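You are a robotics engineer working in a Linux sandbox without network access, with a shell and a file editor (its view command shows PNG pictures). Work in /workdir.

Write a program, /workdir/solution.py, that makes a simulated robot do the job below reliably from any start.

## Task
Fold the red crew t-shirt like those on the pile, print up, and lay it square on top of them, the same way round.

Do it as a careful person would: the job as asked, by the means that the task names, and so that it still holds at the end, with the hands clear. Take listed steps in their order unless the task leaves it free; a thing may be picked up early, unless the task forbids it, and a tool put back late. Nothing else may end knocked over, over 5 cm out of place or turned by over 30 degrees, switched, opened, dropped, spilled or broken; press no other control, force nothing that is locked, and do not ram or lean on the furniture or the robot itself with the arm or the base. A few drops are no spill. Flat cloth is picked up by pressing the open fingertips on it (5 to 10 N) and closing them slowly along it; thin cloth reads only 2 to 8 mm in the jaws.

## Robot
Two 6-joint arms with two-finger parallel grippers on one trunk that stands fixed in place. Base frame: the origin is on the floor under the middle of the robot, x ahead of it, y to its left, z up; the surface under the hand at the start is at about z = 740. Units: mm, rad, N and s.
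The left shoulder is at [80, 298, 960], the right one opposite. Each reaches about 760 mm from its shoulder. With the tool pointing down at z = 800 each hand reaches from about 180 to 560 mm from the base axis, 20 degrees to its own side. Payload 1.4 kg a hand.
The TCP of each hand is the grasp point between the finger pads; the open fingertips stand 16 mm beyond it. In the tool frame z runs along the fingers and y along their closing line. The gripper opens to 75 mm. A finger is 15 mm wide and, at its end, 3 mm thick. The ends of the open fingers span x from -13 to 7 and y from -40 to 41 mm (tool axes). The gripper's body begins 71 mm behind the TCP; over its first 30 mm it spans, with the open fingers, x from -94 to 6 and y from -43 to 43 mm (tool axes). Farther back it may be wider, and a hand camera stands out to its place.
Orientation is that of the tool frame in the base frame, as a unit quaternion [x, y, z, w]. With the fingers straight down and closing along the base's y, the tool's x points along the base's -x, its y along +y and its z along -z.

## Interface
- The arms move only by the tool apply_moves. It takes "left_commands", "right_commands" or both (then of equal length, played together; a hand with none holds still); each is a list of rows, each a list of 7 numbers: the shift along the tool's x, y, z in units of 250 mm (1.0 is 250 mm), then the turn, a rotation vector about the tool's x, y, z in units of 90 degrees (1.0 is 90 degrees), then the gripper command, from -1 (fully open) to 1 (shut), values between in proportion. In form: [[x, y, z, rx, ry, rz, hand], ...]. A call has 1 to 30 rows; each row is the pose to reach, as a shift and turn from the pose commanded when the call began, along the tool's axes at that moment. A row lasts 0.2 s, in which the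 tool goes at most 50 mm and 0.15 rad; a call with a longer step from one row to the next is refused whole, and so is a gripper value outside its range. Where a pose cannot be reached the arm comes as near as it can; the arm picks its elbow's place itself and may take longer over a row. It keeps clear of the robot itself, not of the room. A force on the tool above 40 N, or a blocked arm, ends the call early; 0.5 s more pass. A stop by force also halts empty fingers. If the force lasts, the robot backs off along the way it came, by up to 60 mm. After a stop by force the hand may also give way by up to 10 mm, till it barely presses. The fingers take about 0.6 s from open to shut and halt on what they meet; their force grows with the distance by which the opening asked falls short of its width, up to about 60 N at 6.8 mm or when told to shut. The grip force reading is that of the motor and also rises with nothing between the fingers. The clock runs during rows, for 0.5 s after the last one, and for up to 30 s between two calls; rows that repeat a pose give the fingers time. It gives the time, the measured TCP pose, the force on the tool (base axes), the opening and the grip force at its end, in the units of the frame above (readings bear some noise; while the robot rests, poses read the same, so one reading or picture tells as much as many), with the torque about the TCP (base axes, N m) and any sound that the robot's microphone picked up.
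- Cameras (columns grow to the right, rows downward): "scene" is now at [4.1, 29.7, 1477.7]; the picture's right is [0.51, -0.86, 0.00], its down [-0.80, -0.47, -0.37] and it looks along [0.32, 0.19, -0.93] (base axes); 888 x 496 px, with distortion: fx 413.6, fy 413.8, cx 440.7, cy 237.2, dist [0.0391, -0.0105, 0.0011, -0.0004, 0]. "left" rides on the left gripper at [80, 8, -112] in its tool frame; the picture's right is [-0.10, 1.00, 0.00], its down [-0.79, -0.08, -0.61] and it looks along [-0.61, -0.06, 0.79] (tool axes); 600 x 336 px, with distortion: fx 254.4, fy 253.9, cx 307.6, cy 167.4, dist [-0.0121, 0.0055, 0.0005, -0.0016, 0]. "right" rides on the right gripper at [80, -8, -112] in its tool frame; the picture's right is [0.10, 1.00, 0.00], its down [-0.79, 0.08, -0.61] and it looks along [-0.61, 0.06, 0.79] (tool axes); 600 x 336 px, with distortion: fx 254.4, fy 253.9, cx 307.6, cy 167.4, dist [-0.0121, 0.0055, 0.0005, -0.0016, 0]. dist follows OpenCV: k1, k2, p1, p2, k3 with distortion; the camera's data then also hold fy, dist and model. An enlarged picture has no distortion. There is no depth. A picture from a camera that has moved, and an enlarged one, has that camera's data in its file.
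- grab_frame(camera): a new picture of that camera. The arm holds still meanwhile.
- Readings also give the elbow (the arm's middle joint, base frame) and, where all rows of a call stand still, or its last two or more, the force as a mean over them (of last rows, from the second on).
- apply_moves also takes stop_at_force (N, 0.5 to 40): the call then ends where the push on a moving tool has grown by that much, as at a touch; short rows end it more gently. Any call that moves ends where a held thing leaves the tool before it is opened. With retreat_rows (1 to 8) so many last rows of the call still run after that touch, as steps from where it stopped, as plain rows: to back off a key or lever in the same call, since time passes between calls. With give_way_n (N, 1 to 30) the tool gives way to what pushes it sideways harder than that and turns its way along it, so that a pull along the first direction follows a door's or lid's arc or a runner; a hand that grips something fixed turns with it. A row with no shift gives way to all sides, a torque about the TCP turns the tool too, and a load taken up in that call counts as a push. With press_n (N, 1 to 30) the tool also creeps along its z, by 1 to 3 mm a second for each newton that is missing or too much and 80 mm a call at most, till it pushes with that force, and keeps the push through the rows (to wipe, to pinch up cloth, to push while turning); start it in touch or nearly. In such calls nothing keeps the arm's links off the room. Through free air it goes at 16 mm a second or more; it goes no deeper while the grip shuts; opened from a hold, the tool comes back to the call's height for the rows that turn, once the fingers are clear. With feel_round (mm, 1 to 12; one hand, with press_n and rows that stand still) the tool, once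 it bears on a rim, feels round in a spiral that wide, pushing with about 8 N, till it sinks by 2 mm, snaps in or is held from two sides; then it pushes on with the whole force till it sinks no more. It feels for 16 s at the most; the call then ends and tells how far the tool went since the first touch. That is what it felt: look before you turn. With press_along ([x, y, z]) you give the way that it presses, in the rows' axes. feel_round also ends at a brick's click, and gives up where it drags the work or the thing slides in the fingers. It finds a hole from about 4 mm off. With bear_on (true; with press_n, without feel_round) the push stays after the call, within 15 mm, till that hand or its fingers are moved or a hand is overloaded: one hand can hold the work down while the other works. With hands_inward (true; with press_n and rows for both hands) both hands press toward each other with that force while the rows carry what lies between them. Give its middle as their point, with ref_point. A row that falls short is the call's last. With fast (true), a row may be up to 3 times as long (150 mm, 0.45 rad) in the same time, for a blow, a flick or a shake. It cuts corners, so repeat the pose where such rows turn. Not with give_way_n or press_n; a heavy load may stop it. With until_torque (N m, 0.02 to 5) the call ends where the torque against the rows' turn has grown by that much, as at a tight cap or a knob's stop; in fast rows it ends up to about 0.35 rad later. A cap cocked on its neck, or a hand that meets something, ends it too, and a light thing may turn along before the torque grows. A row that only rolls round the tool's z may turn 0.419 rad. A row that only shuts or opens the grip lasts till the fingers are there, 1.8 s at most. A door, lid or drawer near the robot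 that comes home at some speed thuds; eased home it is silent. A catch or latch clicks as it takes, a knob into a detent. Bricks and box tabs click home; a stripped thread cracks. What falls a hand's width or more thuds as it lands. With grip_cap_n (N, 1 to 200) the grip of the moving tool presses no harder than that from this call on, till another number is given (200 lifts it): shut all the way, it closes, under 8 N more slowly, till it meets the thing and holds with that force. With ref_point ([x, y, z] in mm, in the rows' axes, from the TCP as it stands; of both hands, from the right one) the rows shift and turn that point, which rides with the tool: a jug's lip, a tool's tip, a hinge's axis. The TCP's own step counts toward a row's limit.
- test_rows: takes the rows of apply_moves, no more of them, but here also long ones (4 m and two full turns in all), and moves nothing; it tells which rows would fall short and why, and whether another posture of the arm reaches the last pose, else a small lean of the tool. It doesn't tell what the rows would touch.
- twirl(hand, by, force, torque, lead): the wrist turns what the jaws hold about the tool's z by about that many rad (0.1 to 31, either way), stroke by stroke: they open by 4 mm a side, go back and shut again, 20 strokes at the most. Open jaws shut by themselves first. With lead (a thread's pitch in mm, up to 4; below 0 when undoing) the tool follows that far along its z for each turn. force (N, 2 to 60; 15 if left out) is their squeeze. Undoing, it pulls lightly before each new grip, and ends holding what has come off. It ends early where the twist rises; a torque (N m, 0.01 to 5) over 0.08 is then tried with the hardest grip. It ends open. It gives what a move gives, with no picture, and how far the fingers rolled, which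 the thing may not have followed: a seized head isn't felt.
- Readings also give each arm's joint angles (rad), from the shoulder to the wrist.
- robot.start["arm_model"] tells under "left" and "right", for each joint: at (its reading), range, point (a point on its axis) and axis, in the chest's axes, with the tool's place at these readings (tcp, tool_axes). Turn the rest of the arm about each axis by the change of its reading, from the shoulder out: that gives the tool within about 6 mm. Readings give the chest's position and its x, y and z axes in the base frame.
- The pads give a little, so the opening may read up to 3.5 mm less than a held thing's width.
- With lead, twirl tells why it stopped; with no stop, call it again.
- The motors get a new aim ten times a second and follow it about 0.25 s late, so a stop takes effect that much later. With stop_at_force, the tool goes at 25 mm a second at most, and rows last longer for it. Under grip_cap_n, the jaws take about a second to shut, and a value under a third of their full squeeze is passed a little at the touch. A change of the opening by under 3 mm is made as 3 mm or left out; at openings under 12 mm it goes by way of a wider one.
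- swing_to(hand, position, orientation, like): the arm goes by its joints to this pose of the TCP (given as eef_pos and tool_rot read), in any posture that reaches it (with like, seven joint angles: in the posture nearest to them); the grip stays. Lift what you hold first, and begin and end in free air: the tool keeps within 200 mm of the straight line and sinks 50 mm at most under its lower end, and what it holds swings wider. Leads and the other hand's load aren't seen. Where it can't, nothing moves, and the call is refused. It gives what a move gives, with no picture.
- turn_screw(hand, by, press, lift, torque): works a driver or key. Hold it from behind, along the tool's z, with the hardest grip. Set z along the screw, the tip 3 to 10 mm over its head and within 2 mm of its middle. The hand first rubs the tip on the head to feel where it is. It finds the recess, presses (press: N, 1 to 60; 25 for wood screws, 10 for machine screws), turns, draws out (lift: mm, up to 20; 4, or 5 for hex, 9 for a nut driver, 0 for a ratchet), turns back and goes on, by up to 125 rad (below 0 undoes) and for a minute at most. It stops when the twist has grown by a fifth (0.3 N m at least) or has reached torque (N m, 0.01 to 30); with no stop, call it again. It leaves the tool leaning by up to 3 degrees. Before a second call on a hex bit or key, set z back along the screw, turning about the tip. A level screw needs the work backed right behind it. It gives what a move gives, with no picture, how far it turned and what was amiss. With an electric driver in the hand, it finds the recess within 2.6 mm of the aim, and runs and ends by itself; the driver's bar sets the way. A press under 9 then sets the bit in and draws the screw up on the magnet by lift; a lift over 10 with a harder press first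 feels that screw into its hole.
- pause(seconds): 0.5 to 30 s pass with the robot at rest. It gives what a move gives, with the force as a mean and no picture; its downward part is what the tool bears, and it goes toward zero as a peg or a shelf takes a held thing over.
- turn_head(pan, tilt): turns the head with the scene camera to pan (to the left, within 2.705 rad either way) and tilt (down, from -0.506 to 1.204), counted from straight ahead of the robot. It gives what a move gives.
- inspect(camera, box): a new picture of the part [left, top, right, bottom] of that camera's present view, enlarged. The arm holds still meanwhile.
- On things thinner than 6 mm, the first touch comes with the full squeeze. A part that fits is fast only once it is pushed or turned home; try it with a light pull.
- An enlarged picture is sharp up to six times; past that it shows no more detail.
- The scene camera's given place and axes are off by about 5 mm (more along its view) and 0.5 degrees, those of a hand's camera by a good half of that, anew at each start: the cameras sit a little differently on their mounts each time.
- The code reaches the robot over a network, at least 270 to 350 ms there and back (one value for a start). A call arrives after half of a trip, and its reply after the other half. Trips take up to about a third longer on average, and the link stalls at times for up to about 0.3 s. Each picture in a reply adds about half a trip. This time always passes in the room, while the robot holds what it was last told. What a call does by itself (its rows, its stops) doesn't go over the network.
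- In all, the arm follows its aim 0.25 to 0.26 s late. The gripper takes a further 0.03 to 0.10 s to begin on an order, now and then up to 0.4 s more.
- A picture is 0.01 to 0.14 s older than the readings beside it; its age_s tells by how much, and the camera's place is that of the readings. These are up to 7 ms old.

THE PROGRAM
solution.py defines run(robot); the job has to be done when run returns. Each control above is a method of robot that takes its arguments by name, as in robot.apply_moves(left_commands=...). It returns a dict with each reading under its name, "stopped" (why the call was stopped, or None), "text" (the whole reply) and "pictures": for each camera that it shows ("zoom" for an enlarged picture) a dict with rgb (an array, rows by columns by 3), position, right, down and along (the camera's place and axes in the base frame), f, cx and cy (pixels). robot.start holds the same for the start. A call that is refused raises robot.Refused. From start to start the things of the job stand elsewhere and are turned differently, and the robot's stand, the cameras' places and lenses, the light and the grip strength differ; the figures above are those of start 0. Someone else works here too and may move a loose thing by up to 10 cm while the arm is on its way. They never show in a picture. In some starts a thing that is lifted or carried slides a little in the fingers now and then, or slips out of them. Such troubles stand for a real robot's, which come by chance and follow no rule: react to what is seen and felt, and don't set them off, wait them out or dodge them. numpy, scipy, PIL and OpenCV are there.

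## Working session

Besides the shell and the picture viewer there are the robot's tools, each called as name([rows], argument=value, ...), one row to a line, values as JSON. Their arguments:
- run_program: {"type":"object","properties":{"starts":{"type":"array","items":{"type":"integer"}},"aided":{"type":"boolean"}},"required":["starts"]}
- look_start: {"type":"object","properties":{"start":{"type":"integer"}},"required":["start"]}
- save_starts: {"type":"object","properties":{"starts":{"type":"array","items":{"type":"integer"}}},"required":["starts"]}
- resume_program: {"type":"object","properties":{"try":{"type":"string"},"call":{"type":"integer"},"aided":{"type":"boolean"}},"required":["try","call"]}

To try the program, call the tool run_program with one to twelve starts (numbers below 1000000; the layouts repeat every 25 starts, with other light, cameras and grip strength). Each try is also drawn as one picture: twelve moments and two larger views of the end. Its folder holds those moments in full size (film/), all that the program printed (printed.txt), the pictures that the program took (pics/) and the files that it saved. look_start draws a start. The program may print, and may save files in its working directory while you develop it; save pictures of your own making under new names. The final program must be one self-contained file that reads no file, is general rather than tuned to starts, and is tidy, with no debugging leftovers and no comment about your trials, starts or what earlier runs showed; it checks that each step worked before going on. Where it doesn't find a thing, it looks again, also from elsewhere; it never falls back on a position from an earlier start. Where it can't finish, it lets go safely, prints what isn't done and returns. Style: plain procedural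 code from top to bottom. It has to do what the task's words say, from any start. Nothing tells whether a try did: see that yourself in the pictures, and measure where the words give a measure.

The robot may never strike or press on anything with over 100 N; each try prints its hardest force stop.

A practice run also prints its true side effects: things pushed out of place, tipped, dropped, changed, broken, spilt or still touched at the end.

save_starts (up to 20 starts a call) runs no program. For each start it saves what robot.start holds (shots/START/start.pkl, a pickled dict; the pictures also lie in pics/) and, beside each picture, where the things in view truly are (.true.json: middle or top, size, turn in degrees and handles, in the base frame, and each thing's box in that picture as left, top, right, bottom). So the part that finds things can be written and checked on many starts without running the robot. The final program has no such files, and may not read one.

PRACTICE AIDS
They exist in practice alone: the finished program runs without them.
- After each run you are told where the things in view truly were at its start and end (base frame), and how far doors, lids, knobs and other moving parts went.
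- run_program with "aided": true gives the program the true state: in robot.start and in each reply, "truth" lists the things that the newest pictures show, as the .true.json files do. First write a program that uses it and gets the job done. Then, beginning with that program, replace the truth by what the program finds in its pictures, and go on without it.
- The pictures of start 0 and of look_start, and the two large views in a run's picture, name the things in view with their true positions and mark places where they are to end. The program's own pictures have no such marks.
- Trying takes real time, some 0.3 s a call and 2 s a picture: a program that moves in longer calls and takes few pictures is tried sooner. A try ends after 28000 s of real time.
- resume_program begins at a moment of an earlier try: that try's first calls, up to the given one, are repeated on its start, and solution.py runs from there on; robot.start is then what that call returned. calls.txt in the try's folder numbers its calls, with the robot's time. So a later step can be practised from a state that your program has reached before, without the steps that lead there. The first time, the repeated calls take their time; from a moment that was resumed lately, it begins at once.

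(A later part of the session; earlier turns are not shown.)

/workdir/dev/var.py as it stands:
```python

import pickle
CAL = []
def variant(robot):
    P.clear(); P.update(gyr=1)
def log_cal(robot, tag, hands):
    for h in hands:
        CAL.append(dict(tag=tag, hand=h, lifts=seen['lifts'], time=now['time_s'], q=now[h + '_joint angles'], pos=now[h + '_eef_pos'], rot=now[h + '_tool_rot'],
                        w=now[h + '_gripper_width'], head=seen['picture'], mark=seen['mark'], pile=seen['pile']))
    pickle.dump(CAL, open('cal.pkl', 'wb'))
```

View /tmp/a.png

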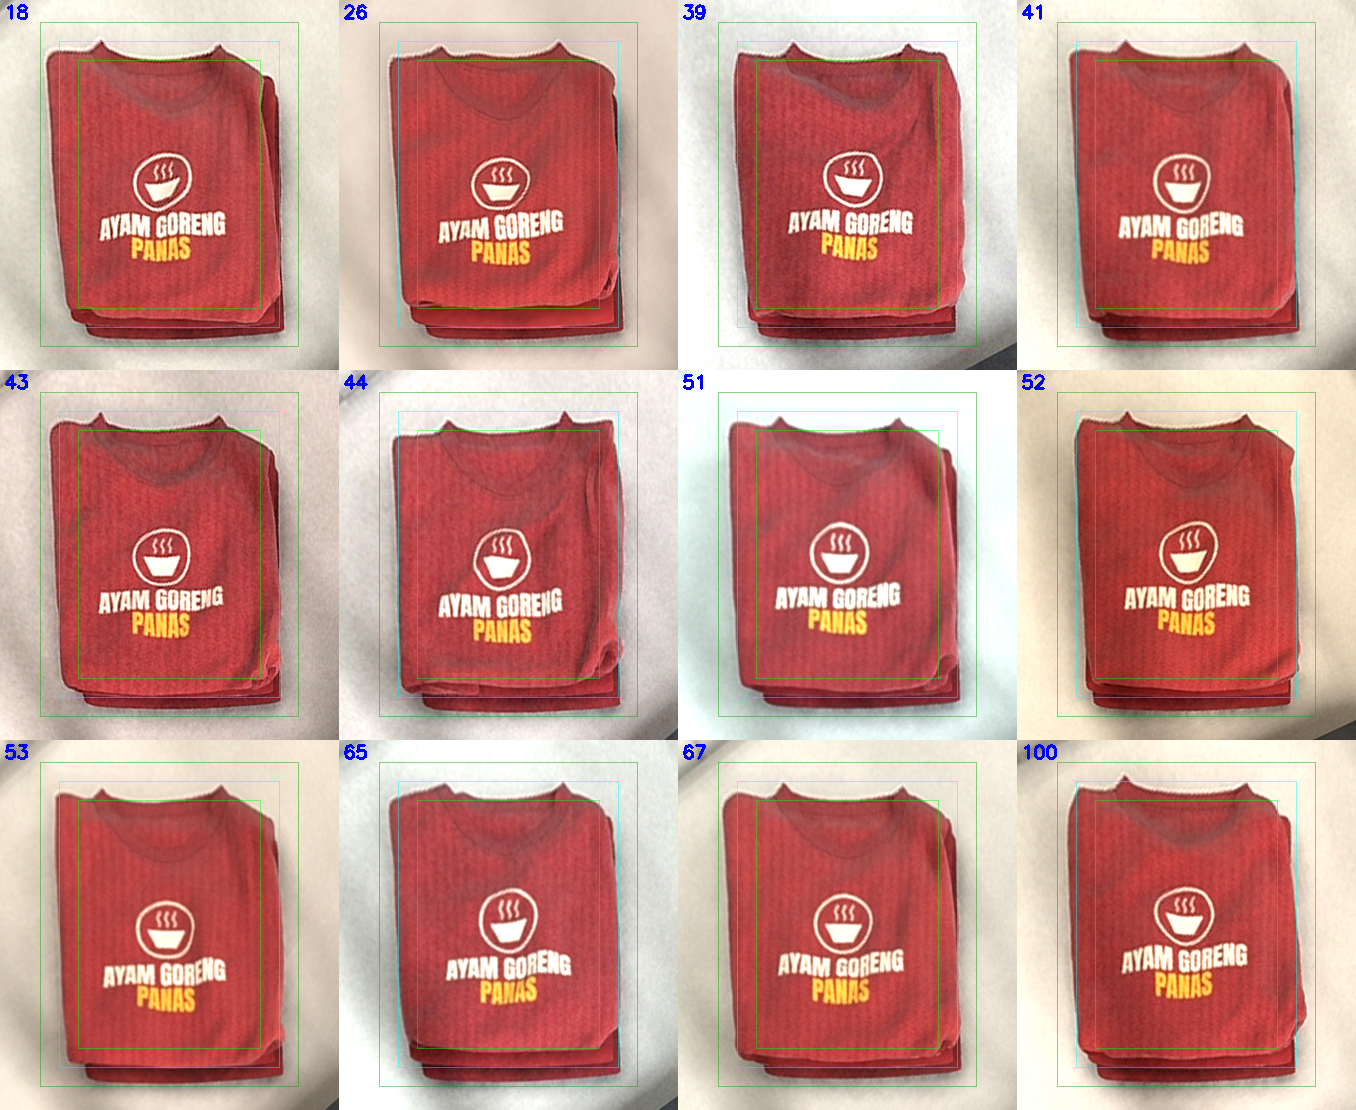

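```bash
cd /workdir && ls && wc -l dev/main.py && cat dev/mk.sh && sed -n 1,330p dev/main.py
```

```text
__pycache__
dev
pics
runs
shots
solution.py
start0
887 dev/main.py
#!/bin/bash
cd /workdir; cat dev/main.py dev/dbg.py dev/var.py > solution.py; python3 -m py_compile solution.py && date
"""Folds the loose t-shirt and lays it on the pile.

1. The shirt is lifted by its side seams and drawn out flat on the table, print up.
2. It is lifted at the waist and laid down again, which folds the hem half under.
3. The pile, which only the right arm reaches, is slid to where both arms do.
4. The shirt is lifted along its right fold line and draped on the pile, which folds both sides under.
5. The pile is slid back to its place.

Lengths are in mm and angles in degrees, in the base frame. A "place" is a pair of a point and a direction to the collar.
"""
from collections import namedtuple

import cv2
import numpy as np
from scipy import ndimage, optimize, stats
from scipy.spatial.transform import Rotation as Rot, Slerp

HANDS = ("left", "right")
SIDE = {"left": 1.0, "right": -1.0}
DOWN = np.diag([-1.0, 1.0, -1.0])
TIP = np.array([-3.0, 0.0, 16.0])
BOARD = np.array([[160.0, 411.5, 890.0], [160.0, -411.5, 890.0]])  # front corners of the board that carries the arms

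TABLE = 740.0
PILE_TOP = 779.0
PILE_HALF_LENGTH = 186.0
PILE_HALF_WIDTH = 143.0
PILE_MIDDLE = 14.5  # this and the next three are counted from the round emblem of the print
WAIST_FOLD = 175.0
SIDE_FOLD = 135.0
SHOULDER = 167.0

CELL = 2.0
GRID = np.stack(np.meshgrid(np.arange(960.0, 100.0, -CELL), np.arange(820.0, -820.0, -CELL), indexing="ij"), -1)

# A pinch: where, the shift for each new attempt, the fingers' yaw, opening, tilt and sway, and how thick the cloth must read in them.
Spot = namedtuple("Spot", "point shift yaw opening tilt sway thickness", defaults=(0.0, 0.0, 0.7))

now = {}    # the newest readings
sent = {}   # hand -> commanded position and axes, as the motors read them
grip = {}   # hand -> commanded opening
flaws = {}  # hand -> errors of its readings: a shift, then pitch, sway and roll in rad
seen = {}   # what the last look showed


class Failed(Exception):
    pass


# ---------------------------------------------------------------- geometry

def unit(v):
    return np.asarray(v, float) / max(np.linalg.norm(v), 1e-9)


def at(xy, z):
    return np.array([xy[0], xy[1], z], float)


def left_of(v):
    return np.array([-v[1], v[0]])


def angle_of(v):
    return float(np.degrees(np.arctan2(v[1], v[0])))


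def heading(degrees):
    return np.array([np.cos(np.radians(degrees)), np.sin(np.radians(degrees))])


def turned(v, degrees):
    return heading(degrees) @ [v, left_of(v)]


def wrap(degrees):
    return (degrees + 180.0) % 360.0 - 180.0


def point_of(place, along, leftwards):
    return place[0] + along * place[1] + leftwards * left_of(place[1])


def relative(place, points):
    return (points - place[0]) @ place[1], (points - place[0]) @ left_of(place[1])


def pile_corners(pile, margin=0.0):
    return np.array([point_of(pile, a * (PILE_HALF_LENGTH + margin), b * (PILE_HALF_WIDTH + margin)) for a in (-1, 1) for b in (-1, 1)])


def from_shoulder(hand, p):
    return np.array([p[0] - 60.0, p[1] - 300.0 * SIDE[hand]])


def reading_error(hand, p, R, flaw):
    """Shift and turn from a hand's pose as read to the true one. Pitch and sway arise behind the fingers, so they also shift them."""
    across = at(left_of(unit(from_shoulder(hand, p))), 0.0)
    pitch, sway, roll = flaw[3] * across, flaw[4] * np.cross(across, R[:, 2]), flaw[5] * R[:, 2]
    shift = flaw[:3] + [212.0 * flaw[3], 0.0, 0.0] + np.cross(320.0 * pitch + 100.0 * sway, R[:, 2])
    return shift, Rot.from_rotvec(pitch + sway + roll).as_matrix()


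def as_read(hand, p, R):
    shift, turn = reading_error(hand, p, R, flaws[hand])
    return p - shift, turn.T @ R


def as_true(hand, p, R, flaw):
    true = p, R
    for _ in range(3):
        shift, turn = reading_error(hand, *true, flaw)
        true = p + shift, turn @ R
    return true


def clearance(p, R):
    """The least distance from the hand's camera and body to the board and the table."""
    x, y, z = (p + np.array([(80, 0, -112), (-44, 0, -135), (0, 45, -90), (0, -45, -90)]) @ R.T).T
    return np.min(np.minimum(np.max([x - 160, np.abs(y) - 420, z - 900], axis=0), z - TABLE) - [26, 36, 10, 10])


def joints(hand, p, R):
    """The arm's joint angles for a tool pose, and its least room (rad or dm) to joint limits, the board and the table."""
    room = min(clearance(p, R), clearance(*as_read(hand, p, R))) / 100.0
    p, R = as_read(hand, p, R)
    w = p - 166.2 * R[:, 2] - 44.0 * R[:, 0] - [60.0, 300.0 * SIDE[hand], 960.0]
    out = unit([w[0], w[1], 0.0])
    across = np.array([-out[1], out[0], 0.0])
    pitch = np.arctan2(-R[2, 2], R[:, 2] @ out)
    r, h = w @ out - 74.0 * np.cos(pitch) - 20.0, w[2] + 74.0 * np.sin(pitch)
    d = np.hypot(r, h)
    elbow = np.arccos(np.clip((264.0 ** 2 + 252.2 ** 2 - d * d) / (2 * 264.0 * 252.2), -1, 1))
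    q2 = np.arctan2(r, h) - np.arccos(np.clip((264.0 ** 2 + d * d - 252.2 ** 2) / (2 * 264.0 * d), -1, 1))
    q4 = pitch - (q2 - elbow + np.pi / 2) - 0.240
    q5 = np.arcsin(np.clip(R[:, 2] @ across, -1, 1))
    x0 = -np.sin(pitch) * out - [0, 0, np.cos(pitch)]
    q6 = np.arctan2(np.cross(x0, R[:, 0]) @ R[:, 2], x0 @ R[:, 0])
    q = np.array([np.arctan2(out[1], out[0]), q2, elbow + 0.0975, q4, q5, q6])
    return q, min(room, 2.059 - q2, q2 + 1.536, (513.0 - d) / 100.0, q[2] - 0.3, 1.536 - abs(q4), 1.536 - abs(q5), 2.059 - abs(q6),
                  (w[:2] @ unit(from_shoulder(hand, p)) - 45.0) / 100.0)


def tool(hand, p, yaw, tilt, lean, sway=0.0):
    """Tool axes for fingers turned by yaw, tilted about their closing line, swayed along it and leaning away from the shoulder."""
    bearing = angle_of(from_shoulder(hand, p))
    turn = np.clip(yaw - bearing, -112.0, 112.0)
    return (Rot.from_euler("ZYZ", [bearing, -lean, turn], degrees=True) * Rot.from_euler("YX", [-tilt, sway], degrees=True)).as_matrix() @ DOWN


def pose(hand, p, yaw, tilt=0.0, sway=0.0):
    """The most upright tool axes with which the fingertips reach p."""
    options = []
    for lean in sorted(range(-30, 150, 2), key=abs):
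        R = tool(hand, p, yaw, tilt, lean, sway)
        options.append((joints(hand, p - R @ TIP, R)[1], R))
        if options[-1][0] > 0.07:
            break
    return max(options, key=lambda option: option[0])[1]


def pinch_pose(hand, xy, spot):
    """Tool axes and yaw for a pinch at xy, as near to the spot's yaw and tilt as the arm's reach allows."""
    bearing = angle_of(from_shoulder(hand, xy))
    options = []
    for change in range(0, 121, 6):
        other = spot.yaw + np.clip(bearing - spot.yaw, -change, change)
        options += [(change + 0.6 * abs(tilt - spot.tilt), other, tilt, 0) for tilt in range(-26, 43, 2)]
        options += [(change + 2.0 * abs(lean) + spot.tilt, other, 0, lean) for lean in range(-4, 9, 2)]
    for _, other, tilt, lean in sorted(options):
        R = tool(hand, xy, other, tilt, lean, spot.sway)
        p = at(xy, TABLE + 5) - R @ TIP
        if joints(hand, p, R)[1] > 0.05 and joints(hand, p + [0, 0, 58], R)[1] > 0.02:
            return R, other
    raise Failed("a place to pinch is out of reach")


def pressed(hand, p, R, force):
    """The pose to command so that the soft joints press the fingertips down at (p, R) with that force."""
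    q = joints(hand, p, R)[0]
    out = at(heading(np.degrees(q[0])), 0.0)
    shoulder = np.array([60.0, 300.0 * SIDE[hand], 960.0]) + 20.0 * out
    elbow = shoulder + 264.0 * (np.sin(q[1]) * out + [0.0, 0.0, np.cos(q[1])])
    tip = p + R @ TIP
    for pivot, stiffness in ((p - 166.0 * R[:, 2], 25e3), (elbow, 90e3), (shoulder, 90e3)):
        turn = Rot.from_rotvec(np.cross(tip - pivot, [0.0, 0.0, -force]) / stiffness).as_matrix()
        p, R = pivot + turn @ (p - pivot), turn @ R
    return p - [0.0, 0.0, force / 2], R


# ---------------------------------------------------------------- seeing

def project(picture, points):
    d = points - picture["position"]
    depth = np.maximum(d @ picture["along"], 1.0)
    x, y = d @ picture["right"] / depth, d @ picture["down"] / depth
    if "dist" in picture:
        k1, k2, p1, p2, k3 = picture["dist"]
        r2 = np.minimum(x * x + y * y, 3.0)
        gain = 1 + k1 * r2 + k2 * r2 ** 2 + k3 * r2 ** 3
        x, y = x * gain + 2 * p1 * x * y + p2 * (r2 + 2 * x * x), y * gain + p1 * (r2 + 2 * y * y) + 2 * p2 * x * y
    return np.stack([picture["cx"] + picture["f"] * x, picture["cy"] + picture.get("fy", picture["f"]) * y], -1)


def from_above(picture, z, grid=GRID):
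    """The picture's colours at the grid's points on the level z."""
    pixels = project(picture, np.dstack([grid, np.full(grid.shape[:2], z)])).astype(np.float32)
    return cv2.remap(picture["rgb"].astype(np.float32), pixels[..., 0], pixels[..., 1], cv2.INTER_LINEAR)


def corrected(picture, error):
    turn = Rot.from_rotvec(error[3:])
    return dict(picture, position=picture["position"] + error[:3], **{axis: turn.apply(picture[axis]) for axis in ("right", "down", "along")})


def brightening(picture, xs, ys, axis):
    grey = np.log(from_above(picture, BOARD[0, 2], np.dstack(np.meshgrid(xs, ys, indexing="ij"))).mean(2) + 8.0)
    return ndimage.gaussian_filter1d(ndimage.uniform_filter1d(grey, 3, axis=1 - axis), 2, axis=axis, order=1)


def camera_error(picture):
    """Shift and turn that set the head camera right, from where it sees the front corners of the robot's own dark board."""
    near, ys = np.arange(-28.0, 28.0, 0.5), np.arange(-380.0, 381.0, 10.0)
    rise = brightening(picture, BOARD[0, 0] + near, ys, 0)
    peaks = (rise > 0.4 * rise.max(0)) & (rise >= ndimage.maximum_filter1d(rise, 9, axis=0))
    edge = BOARD[0, 0] + near[np.argmax(peaks, axis=0)]
    slope = stats.theilslopes(edge, ys)[0]
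    corners = BOARD.copy()
    for corner in corners:
        corner[0] = np.median(edge - slope * ys) + slope * corner[1]
        outwards = corner[1] + np.sign(corner[1]) * near
        corner[1] = outwards[np.argmax(brightening(picture, corner[0] - np.arange(4.0, 20.0, 2.0), outwards, 1).mean(0))]
    pixels = project(picture, corners)
    usual = np.array([4.0, 4.0, 6.0, 0.007, 0.007, 0.007])
    fit = optimize.least_squares(lambda v: [*(project(corrected(picture, v * usual), BOARD) - pixels).ravel() / 0.4, *v], np.zeros(6))
    say('camera', corners.ravel(), fit.x, fit.cost)
    return fit.x * usual if fit.cost < 12 else np.zeros(6)


def aim_head(robot, pan, tilt):
    robot.turn_head(pan=pan, tilt=tilt)
    picture = robot.grab_frame(camera="scene")["pictures"]["scene"]
    pixels = project(picture, np.array([[x, y, TABLE] for x in (150.0, 900.0) for y in (-800.0, 780.0)]))
    size = picture["rgb"].shape[1::-1]
    box = [int(v) for v in (*np.clip(pixels.min(0), 0, size), *np.clip(pixels.max(0), 0, size))]
    seen.update(head=(pan, tilt), error=camera_error(picture), box=box)


def photo(robot):
    """An enlarged head picture of the table."""
    reply = robot.inspect(camera="scene", box=seen["box"])
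    log_truth(reply)
    return corrected(reply["pictures"]["zoom"], seen["error"])


def morph(mask, operation, radius):
    size = 2 * int(round(radius / CELL)) + 1
    return cv2.morphologyEx(mask.astype(np.uint8), operation, cv2.getStructuringElement(cv2.MORPH_ELLIPSE, (size, size))) > 0


def area(mask):
    return mask.sum() * CELL ** 2


def blobs(mask, least_area):
    labels, count = ndimage.label(mask)
    return sorted((m for m in (labels == i + 1 for i in range(count)) if area(m) >= least_area), key=area, reverse=True)


def run_length(mask, start, way):
    """How far the mask reaches from start in the given direction."""
    points = start + np.arange(0.0, 900.0)[None, :, None] * way + np.arange(-8, 9, 4)[:, None, None] * left_of(way)
    covered = ndimage.map_coordinates(mask.astype(np.uint8), np.moveaxis((GRID[0, 0] - points) / CELL, -1, 0), order=0)
    return float(np.median(np.argmin(covered, axis=1)))


def colours(view):
    """Masks of the cloth and of the white and the yellow of its print."""
    r, g, b = np.moveaxis(cv2.GaussianBlur(view, (0, 0), 0.7) + 4.0, -1, 0)
    red = (r > 1.45 * g) & (r > 1.3 * b)
    cloth = morph(ndimage.binary_fill_holes(morph(red, cv2.MORPH_CLOSE, 4)), cv2.MORPH_OPEN, 4)
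    if not cloth.any():
        return cloth, cloth, cloth
    ink = morph(cloth, cv2.MORPH_ERODE, 6) & (g > 0.58 * r) & (g > 1.9 * np.median(g[cloth]))
    return cloth, ink & (b > 0.68 * g), ink & (b < 0.58 * g)


def redness(picture, hidden=()):
    """The picture with two channels: how red each pixel is, and whether it counts, which the dark robot and the hidden bodies do not."""
    r, g, _ = np.moveaxis(cv2.GaussianBlur(picture["rgb"].astype(np.float32), (0, 0), 0.8) + 4.0, -1, 0)
    red = g < 0.66 * r
    if not red.any():
        return dict(picture, rgb=np.dstack([red, red]))
    dark = cv2.morphologyEx((~red & (r < 0.72 * np.median(r[red]))).astype(np.uint8), cv2.MORPH_OPEN, np.ones((3, 3)))
    for corners in hidden:
        cv2.fillConvexPoly(dark, cv2.convexHull(project(picture, corners).astype(np.int32)), 1)
    level = np.clip(3 * (0.95 - g / r) / (0.95 - np.median((g / r)[red])) - 1, 0, 1)
    return dict(picture, rgb=np.dstack([level, 1 - cv2.dilate(dark, np.ones((9, 9)))]))


def prints(white, yellow):
    """The place of each print's round emblem, which stands above a white and a yellow line of text."""
    found = []
    for word in blobs(morph(yellow, cv2.MORPH_CLOSE, 8), 500):
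        foot = GRID[word].mean(0)
        ink = GRID[white] - foot
        ink = ink[np.linalg.norm(ink, axis=1) < 145]
        if len(ink) < 200:
            continue
        turns = angle_of(ink.mean(0)) + np.arange(-25, 25.1, 0.5)
        lines = np.array([np.histogram(ink @ heading(t), 300, (-150, 150))[0] for t in turns], float)
        sharpness = np.square(ndimage.gaussian_filter1d(lines, 2)).sum(1)
        up = heading(turns[np.argmax(ndimage.gaussian_filter1d(sharpness, 3))])
        emblem = ink[ink @ up > 52]
        across = np.mean(np.percentile(emblem @ left_of(up), [3, 97])) if len(emblem) > 60 else 0.0
        found.append((point_of((foot, up), 90.0, across), up))
    return found


def find_pile(picture):
    """The place of the pile's middle: it has the print with a straight edge at half the pile's width to its right."""
    cloth, white, yellow = colours(from_above(picture, PILE_TOP))
    pile, least = None, 45.0
    for emblem, up in prints(white, yellow):
        heights = np.arange(-110.0, 111.0, 10.0)
        edge = np.array([run_length(cloth, emblem + h * up, -left_of(up)) for h in heights])
        slope, width = np.polyfit(heights, edge, 1)
        misfit = abs(width - PILE_HALF_WIDTH) + 3 * np.std(edge - slope * heights) + 100 * abs(slope)
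        if misfit < least:
            pile, least = (emblem + PILE_MIDDLE * up, up), misfit
```

```bash
cd /workdir && sed -n 330,700p dev/main.py
```

```text
            pile, least = (emblem + PILE_MIDDLE * up, up), misfit
    say('pile', pile and (pile[0], angle_of(pile[1])), least)
    return pile


def covered_by(picture, pile):
    """Mask of the part of the table that the pile hides."""
    eye, corners = picture["position"], pile_corners(pile, 7.0)
    behind = eye[:2] + (corners - eye[:2]) * (eye[2] - TABLE) / (eye[2] - PILE_TOP)
    cells = np.round((GRID[0, 0] - np.vstack([corners, behind])) / CELL).astype(np.int32)[:, ::-1]
    return cv2.fillConvexPoly(np.zeros(GRID.shape[:2], np.uint8), cv2.convexHull(cells), 1) > 0


def look(robot):
    """Notes the pile, the loose shirt's outline and its print in `seen`, turning the head if one of them does not show."""
    park(robot)
    found = False
    for head in ((0.0, 1.0), (0.2, 1.06), (-0.2, 1.06), (0.0, 1.0)):
        if seen.get("head") != head:
            aim_head(robot, *head)
        picture = photo(robot)
        pile = find_pile(picture) or seen.get("pile")
        if pile is None:
            continue
        view = from_above(picture, TABLE + 4)
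        cloth, white, yellow = colours(view)
        loose = cloth & ~covered_by(picture, pile)
        pieces = blobs(morph(loose, cv2.MORPH_OPEN, 12), 15000)
        found = bool(pieces)
        if found:
            shirt = morph(pieces[0], cv2.MORPH_DILATE, 12) & loose
            marks = prints(white & shirt, yellow & shirt)
            seen.update(picture=picture, pile=pile, cloth=cloth, shirt=shirt, mark=marks[0] if marks else None, red=view[..., 0], ink=white | yellow)
            if marks:
                break
    if not found:
        raise Failed("the shirt or the pile is not in view")


def disturbed(robot):
    """Whether cloth now lies where there was none at the last look."""
    cloth = colours(from_above(photo(robot), TABLE + 4))[0]
    say('disturbed', area(cloth & ~morph(seen["cloth"], cv2.MORPH_DILATE, 10)))
    return area(cloth & ~morph(seen["cloth"], cv2.MORPH_DILATE, 10)) > 1500


def shirt_extent(along, leftwards, degrees):
    """How far the shirt reaches from that point of its print, in a direction counted from the collar's."""
    return run_length(seen["shirt"], point_of(seen["mark"], along, leftwards), turned(seen["mark"][1], degrees))


def rumple():
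    """How far the shirt's chest is from lying open and smooth; up to 1 is good."""
    along, across = relative(seen["mark"], GRID)
    plain = (np.abs(across) < 180) & (np.abs(along - 10) < 140) & (np.hypot(along - 190, across) > 112)
    plain &= morph(seen["shirt"], cv2.MORPH_ERODE, 12) & ~morph(morph(seen["ink"], cv2.MORPH_CLOSE, 20), cv2.MORPH_DILATE, 16)
    creases = area(plain & (ndimage.gaussian_gradient_magnitude(np.log(seen["red"] + 8.0), 1.6) > 0.028))
    shoulders = min(shirt_extent(0, side * SIDE_FOLD, 0) for side in (-1, 1))
    neck = min(shirt_extent(0, side * 78, 0) for side in (-1, 1))
    seams = min(shirt_extent(-130, 0, side * 90) for side in (-1, 1))
    say('rumple', seen["mark"][0], round(angle_of(seen["mark"][1])), 'creases', creases, 'shoulders', shoulders, 'neck', neck, 'seams', seams)
    return max(creases / 3000, (SHOULDER - shoulders) / 20, (195 - neck) / 22, (240 - seams) / 22)


def print_on(picture, pile):
    """The place of the print that lies on top of the pile."""
    marks = prints(*colours(from_above(picture, PILE_TOP + 15))[1:])
    marks = [mark for mark in marks if np.linalg.norm(mark[0] - pile[0]) < 260]
    return min(marks, key=lambda mark: np.linalg.norm(mark[0] - pile[0]), default=None)


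# ---------------------------------------------------------------- moving

def measured(hand):
    return np.array(now[hand + "_eef_pos"], float), Rot.from_quat(now[hand + "_tool_rot"]).as_matrix()


def aim(hand):
    return as_true(hand, *sent[hand], flaws[hand])


def tip_of(hand):
    p, R = aim(hand)
    return p + R @ TIP


def tip_height(hand):
    p, R = as_true(hand, *measured(hand), flaws[hand])
    return (p + R @ TIP)[2]


def yaw_of(hand):
    p, R = aim(hand)
    upright = Rot.align_vectors([[0.0, 0.0, -1.0]], [R[:, 2]])[0].as_matrix() @ R
    bearing = angle_of(from_shoulder(hand, p))
    return bearing + wrap(angle_of(-upright[:2, 0]) - bearing)


def holds(hand):
    return grip[hand] == 0 and now[hand + "_gripper_width"] > 0.7


def send(robot, rows, step=49.5, **options):
    """Plays rows of (position, axes, opening) for each hand, splitting steps that are too long. False if it ended early."""
    rows = {hand: [(*as_read(hand, p, R), opening) for p, R, opening in steps] for hand, steps in rows.items()}
    while any(rows.values()):
        start = dict(sent)
        commands = {hand: [] for hand in rows}
        while any(rows[h] and len(commands[h]) < 30 for h in rows):
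            shifts = {h: rows[h][0][0] - sent[h][0] for h in rows}
            turns = {h: Rot.from_matrix(sent[h][1].T @ rows[h][0][1]).as_rotvec() for h in rows}
            parts = np.ceil(max(max(np.linalg.norm(shifts[h]) / step, np.linalg.norm(turns[h]) / 0.148, 1.0) for h in rows))
            for h in rows:
                sent[h] = sent[h][0] + shifts[h] / parts, sent[h][1] @ Rot.from_rotvec(turns[h] / parts).as_matrix()
                grip[h] = rows[h][0][2]
                (p0, R0), (p, R) = start[h], sent[h]
                commands[h].append([*(R0.T @ (p - p0) / 250.0), *(Rot.from_matrix(R0.T @ R).as_rotvec() / (np.pi / 2)), 1.0 - grip[h] / 37.5])
                if parts == 1:
                    rows[h].pop(0)
        reply = robot.apply_moves(**{hand + "_commands": steps for hand, steps in commands.items()}, **options)
        now.update(reply)
        log_extra(reply)
        if reply["stopped"] or any("out of reach" in key for key in reply):
            sent.update({hand: measured(hand) for hand in rows})
            return False
    return True


def carry(robot, ways, step=40.0, opening=None, slant=None):
    """Moves the fingertips together through way points (x, y, z, yaw). opening and slant (tilt, sway) are given by hand."""
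    tracks = {}
    for hand, way in ways.items():
        way = np.array([[*tip_of(hand), yaw_of(hand)], *way], float)
        fine = np.concatenate([np.linspace(a, b, 5)[1:] for a, b in zip(way, way[1:])])
        turns = [aim(hand)[1]] + [pose(hand, w[:3], w[3], *(slant or {}).get(hand, ())) for w in fine]
        tracks[hand] = np.vstack([way[0, :3], fine[:, :3]]) - np.array(turns) @ TIP, Rot.from_matrix(turns)
    cost = np.max([np.maximum(np.linalg.norm(np.diff(p, axis=0), axis=1) / step, (R[:-1].inv() * R[1:]).magnitude() / 0.145)
                   for p, R in tracks.values()], axis=0)
    clock = np.concatenate([[0.0], np.cumsum(cost + 1e-6)])
    ticks = np.linspace(0.0, clock[-1], int(np.ceil(clock[-1])) + 1)[1:]
    rows = {}
    for hand, (p, R) in tracks.items():
        points = np.stack([np.interp(ticks, clock, column) for column in p.T], 1)
        width = (opening or grip)[hand]
        rows[hand] = [(point, axes, width) for point, axes in zip(points, Slerp(clock, R)(ticks).as_matrix())]
    return send(robot, rows)


def is_parked(hand):
    return np.linalg.norm(tip_of(hand) - [120, SIDE[hand] * 560, 984]) < 40


def park(robot, hands=HANDS):
    """Takes the hands out of the head camera's view of the table; one after the other if they are in each other's way."""
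    for group in (hands, ["left"], ["right"], ["left"]):
        ways = {}
        for hand in group:
            p, s = tip_of(hand), SIDE[hand]
            if not is_parked(hand):
                ways[hand] = [(np.clip(p[0], 305, 650), p[1] + s * 30, max(p[2], 910), yaw_of(hand)),
                              (330, s * max(420, s * p[1]), 964, s * 30), (120, s * 560, 984, s * 60)]
        if ways:
            carry(robot, ways, step=49)
            sent.update({hand: measured(hand) for hand in ways})
        if all(map(is_parked, hands)):
            return
    raise Failed("an arm is blocked")


def calibrate(robot, hand):
    """Finds the errors of the hand's readings by matching its camera's picture of the flat shirt with the head's."""
    (p, R), half = measured(hand), now[hand + "_gripper_width"] / 2
    finger = np.array([(-15, -3, 20), (9, -3, 20), (9, 6, 20), (12, 32, -60), (12, -3, -60), (-60, 40, -80), (-60, -3, -80)]) + [0, half, 0]
    palm = np.array([(x, y, -66) for x in (10, -60) for y in (-50, 50)])
    picture = redness(robot.grab_frame(camera=hand)["pictures"][hand], [p + part @ R.T for part in (finger, finger * [1, -1, 1], palm)])
    usable = (np.linalg.norm(GRID - picture["position"][:2], axis=-1) < 370) & (relative(seen["mark"], GRID)[0] > -205)
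    usable &= ~morph(covered_by(seen["picture"], seen["pile"]), cv2.MORPH_DILATE, 30) & ~covered_by(picture, seen["pile"])
    window = ndimage.find_objects(usable.astype(int))[0]
    grid, usable = GRID[window][::2, ::2], usable[window][::2, ::2]
    head = from_above(redness(seen["picture"]), TABLE + 4, grid)
    usual = np.array([5.0, 5.0, 5.0, 0.04, 0.03, 0.04])

    def misfit(change, blur):
        q, Q = as_true(hand, p, R, flaws[hand] + change * usual)
        lever, turn = picture["position"] - p, Rot.from_matrix(Q @ R.T)
        view = from_above(corrected(picture, np.r_[q - p + turn.apply(lever) - lever, turn.as_rotvec()]), TABLE + 4, grid)
        difference = cv2.GaussianBlur((view[..., 0] - head[..., 0]) * view[..., 1] * head[..., 1] * usable, (0, 0), blur)
        return np.r_[blur * difference[::blur, ::blur].ravel(), 0.5 * change]

    change = np.zeros(6)
    for blur in (6, 3, 1):
        change = optimize.least_squares(misfit, change, lambda v, b: optimize.approx_fprime(v, misfit, 0.03, b), args=(blur,), max_nfev=15).x
    flaw = flaws[hand] + change * usual
    say('NOTE flaw', hand, flaw[:3].round(), np.degrees(flaw[3:]).round(1), round(np.sum(misfit(change, 1) ** 2) / 2))
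    if np.linalg.norm(flaw[:3]) < 25 and np.linalg.norm(flaw[3:]) < 0.22:
        flaws[hand] = flaw * [1, 1, 0, 1, 1, 1]


def hover(robot, spots, attempt):
    """Brings the open fingers just above the spots. Returns the pose and opening with which each hand would touch the table."""
    touch, approach = {}, {}
    for h, spot in spots.items():
        xy = spot.point + attempt * spot.shift
        R, yaw = pinch_pose(h, xy, spot)
        sag = 3.0 + 6.0 * (np.linalg.norm(from_shoulder(h, xy)) / 620.0) ** 2
        p = at(xy, TABLE + sag) - R @ TIP
        touch[h], approach[h] = (p, R, min(spot.opening + 5.0 * attempt, 75.0)), [(max(p[0], 280), p[1], TABLE + 134, yaw)]
        say('pinch', h, xy.round(), round(spot.yaw), round(yaw), round(np.degrees(np.arccos(-R[2, 2] * .999999))))
    if any(tip_of(h)[2] > TABLE + 134 for h in spots):
        carry(robot, approach, step=49, opening={h: touch[h][2] for h in spots})
    send(robot, {h: [(*aim(h), opening)] * (attempt > 0) + [(p + [0, 0, 55], R, opening)] for h, (p, R, opening) in touch.items()})
    log('hover')
    return touch


def pinch(robot, spots, force, flat=True, attempts=3):
    """Presses the open fingers on the cloth and shuts them. False, with the hands empty, if it was moved or not caught."""
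    touch = hover(robot, spots, 0)
    if disturbed(robot):
        return False
    if flat:
        log_cal(robot, 'hover', spots)
        for hand in HANDS:
            calibrate(robot, hand)
    for attempt in range(attempts):
        if flat or attempt:
            touch = hover(robot, spots, attempt)
        send(robot, {h: [(p + [0, 0, dz], R, opening) for dz in (32, 17, 8, 2)] + [(*pressed(h, p, R, push), opening) for push in (2.0, 4.0, 6.0)]
                     for h, (p, R, opening) in touch.items()})
        log('touched')
        more = {h: np.clip(force + attempt - now[h + "_force"][2], 0.0, 6.0) for h in spots}
        if not send(robot, {h: [(*pressed(h, p, R, 6.0 + more[h] * share), g) for share, g in ((0.5, opening), (1.0, opening), (1.0, 0.0))]
                            for h, (p, R, opening) in touch.items()}, grip_cap_n=45):
            send(robot, {h: [(*aim(h), 0.0)] for h in spots})
        log('closed')
        send(robot, {h: [(p + [0, 0, 14], R, 0.0)] for h, (p, R, _) in touch.items()}, step=20)
        log('raised')
        spots = {h: spot for h, spot in spots.items() if now[h + "_gripper_width"] < spot.thickness}
        if not spots:
            return True
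    let_go(robot, order=(["right"], ["left"]))
    return False


def let_go(robot, order=(HANDS,)):
    """Opens both hands and takes them away, one group of hands after the other."""
    log('down')
    send(robot, {h: [(*aim(h), 30.0)] for h in HANDS})
    for hands in order:
        carry(robot, {h: [(*(tip_of(h) - 25 * aim(h)[1][:, 2] + [0, 0, 35]), yaw_of(h))] for h in hands}, step=25)
        park(robot, hands)
    log('released')


# ---------------------------------------------------------------- spreading and halving

def hang_and_lay(robot, end, span, drop, yaw, path):
    """Lets the held shirt hang free, then draws it down towards the robot along path, given as (ahead of end, height)."""
    ways = {}
    for h in HANDS:
        p = tip_of(h)
        ways[h] = [(max(p[0] + 20, 290), p[1], TABLE + 90, yaw_of(h))]
        ways[h] += [(*point_of(end, ahead, SIDE[h] * span / 2), TABLE + z, yaw + angle_of(end[1]))
                    for ahead, z in [(290, drop - 60), (370, drop + 60), *path]]
    if not carry(robot, {h: way[:4] for h, way in ways.items()}):
        carry(robot, {h: way[3:4] for h, way in ways.items()})
    log('hanging')
    snap(robot)
    if not carry(robot, {h: way[4:] for h, way in ways.items()}, step=32):
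        carry(robot, {h: way[-2:] for h, way in ways.items()})
    let_go(robot)


def spread(robot):
    """Lifts the shirt by its side seams, well below the waist, so that its upper half falls open."""
    if seen["mark"] is None or abs(angle_of(seen["mark"][1])) > 50:
        points = GRID[seen["shirt"]]
        near = points[points[:, 0] < points[:, 0].min() + 90]
        seen["mark"] = near[np.argmin(np.linalg.norm(near - near.mean(0), axis=1))] + [225, 0], heading(0)
    mark = seen["mark"]
    bunched = shirt_extent(0, 0, 0) + shirt_extent(0, 0, 180) < 430 and shirt_extent(0, 0, 0) < 135
    spots = {}
    for h in HANDS:
        # A bunched hem is taken along in the right hand, so that it does not come to lie under the waist.
        with_hem = bunched and h == "right"
        depth = 220 if with_hem else 249
        while True:
            seam = shirt_extent(-depth, 0, 90 * SIDE[h])
            point = point_of(mark, -depth, SIDE[h] * np.clip(seam - 14, 70, 232))
            if depth < 130 or (point[0] > 235 and seam > 0.8 * min(shirt_extent(40 - depth, 0, 90 * SIDE[h]), 240)):
                break
            depth -= 5
        spots[h] = Spot(point, -7 * SIDE[h] * left_of(mark[1]), angle_of(mark[1]), 75 if bunched else 46, sway=9 * with_hem)
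    say('NOTE spread', bunched)
    span = min(np.linalg.norm(spots["left"].point - spots["right"].point) + 40, 430)
    end = np.array([248.0, np.clip(pile_corners(seen["pile"])[:, 1].max() + 297, 60, 260)]), heading(0)
    if pinch(robot, spots, 8.0, flat=False):
        hang_and_lay(robot, end, span, 428, 0, [(452, 468), (432, 418), (232, 263), (48, 105), (0, 14)])


def halve(robot):
    """Lifts the shirt at its waist; the hem half hangs on the near side and comes to lie underneath."""
    mark, spots, slack = seen["mark"], {}, 13.0
    for h in HANDS:
        depth = np.clip(shirt_extent(-100, SIDE[h] * 190, 180) + 94, 145, WAIST_FOLD)
        outline = shirt_extent(15 - depth, 0, 90 * SIDE[h])
        # An outline wider than the shirt is the hem showing from below, which must stay out of the pinch.
        across = np.interp(outline, (120, 238, 250, 270), (98, 216, 216, 205))
        if seen["pleated"]:
            slack += np.clip(238 - outline, -15, 50)
        spots[h] = Spot(point_of(mark, -depth, SIDE[h] * across), -5 * SIDE[h] * left_of(mark[1]), angle_of(mark[1]) + 90, 44, thickness=1.5)
    say('NOTE halve')
    if pinch(robot, spots, 8.5):
        end, span = (np.array([275.0, 243.0]), heading(-9)), np.linalg.norm(tip_of("left") - tip_of("right")) + slack
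        hang_and_lay(robot, end, span, 345, 90, [(455, 404), (462, 386), (444, 357), (255, 285), (20, 45), (0, 14)])
        seen["pleated"] = False


def spread_and_halve(robot):
    """Works on the shirt until it lies open and folded in half. The demands ease with each further lift."""
    while True:
        look(robot)
        step = spread
        if seen["mark"] and abs(angle_of(seen["mark"][1])) <= 50:
            length = np.median([shirt_extent(-100, across, 180) + 100 for across in (-170, 0, 170)])
            unevenness, skew = rumple() / (1.0 + 0.5 * max(seen["lifts"] - 2, 0)), angle_of(seen["mark"][1])
            say('lengths', [shirt_extent(-100, across, 180) + 100 for across in (-170, 0, 170)], 'unevenness', round(unevenness, 2))
            in_place = abs(skew + 9) < 7 and np.linalg.norm(seen["mark"][0] - [444, 218]) < 45
            if in_place and not seen["pleated"] and length < WAIST_FOLD + 5 + 4 * seen["lifts"] and unevenness < 2.5:
                return
            if length < 215 or (unevenness < 1.3 and abs(skew) < 12):
                step = halve
        seen["lifts"] += 1
        if seen["lifts"] > 9:
            raise Failed("the shirt does not come to lie smooth and folded in half")
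        step(robot)


# ---------------------------------------------------------------- sliding the pile

def push_track(pile, goal):
    """The track along which one fingertip pushes the pile to the goal, the way of the pushed side, and how hard that is (up to 1)."""
    middle, up = pile
    turn = wrap(angle_of(goal[1]) - angle_of(up))
    push = heading(angle_of(goal[0] - middle) - turn / 2)
    length = max(np.linalg.norm(goal[0] - middle), 1.0) / np.sinc(turn / 360)
    sides = [(s * up, PILE_HALF_LENGTH, PILE_HALF_WIDTH - 35) for s in (-1, 1)]
    sides += [(s * left_of(up), PILE_HALF_WIDTH, PILE_HALF_LENGTH - 35) for s in (-1, 1)]
    normal, depth, usable = max(sides, key=lambda side: side[0] @ push)
    # The pile turns by the push's lever over the square of its radius of gyration for each mm that it slides.
    offset = -(120.0 ** 2 * np.radians(turn) / length + depth * (left_of(normal) @ push)) / (normal @ push)
    lever = np.clip(offset, -usable, usable) * left_of(normal) - (depth + 6) * normal
    track = [middle + length * s * np.sinc(s * turn / 360) * turned(push, s * turn / 2) + turned(lever + 12 * push * (s > 0), s * turn)
             for s in np.linspace(0, 1, 6)]
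    strain = max(abs(offset) / usable, np.degrees(np.arccos(min(normal @ push, 1.0))) / 25)
    return [track[0] - 26 * normal, *track, track[-1] - 40 * turned(normal, turn)], angle_of(normal), strain


def skim(robot, points, slant):
    """Feels for the table with the right fingertip, then steers it through the points (x, y, yaw) just clear of it."""
    x, y, yaw = points[0]
    carry(robot, {"right": [(x, y, TABLE + 20, yaw)]}, step=30, slant=slant)
    p, R = aim("right")
    send(robot, {"right": [(p - [0, 0, 20], R, 0.0), (*pressed("right", p - [0, 0, 22], R, 5.0), 0.0)]}, step=8)
    say('NOTE level', round(tip_height("right"), 1), round(now['right_force'][2]), round(np.linalg.norm(from_shoulder("right", (x, y)))))
    level = min(tip_height("right"), TABLE + 8)
    send(robot, {"right": [(p, R, 0.0)]})
    # An outstretched arm sags, and it rises as it draws in.
    height = level + np.interp(np.linalg.norm(from_shoulder("right", (x, y))), (450, 570), (4.5, 0.5))
    z = height - 1.5
    for i, (x, y, yaw) in enumerate(points):
```

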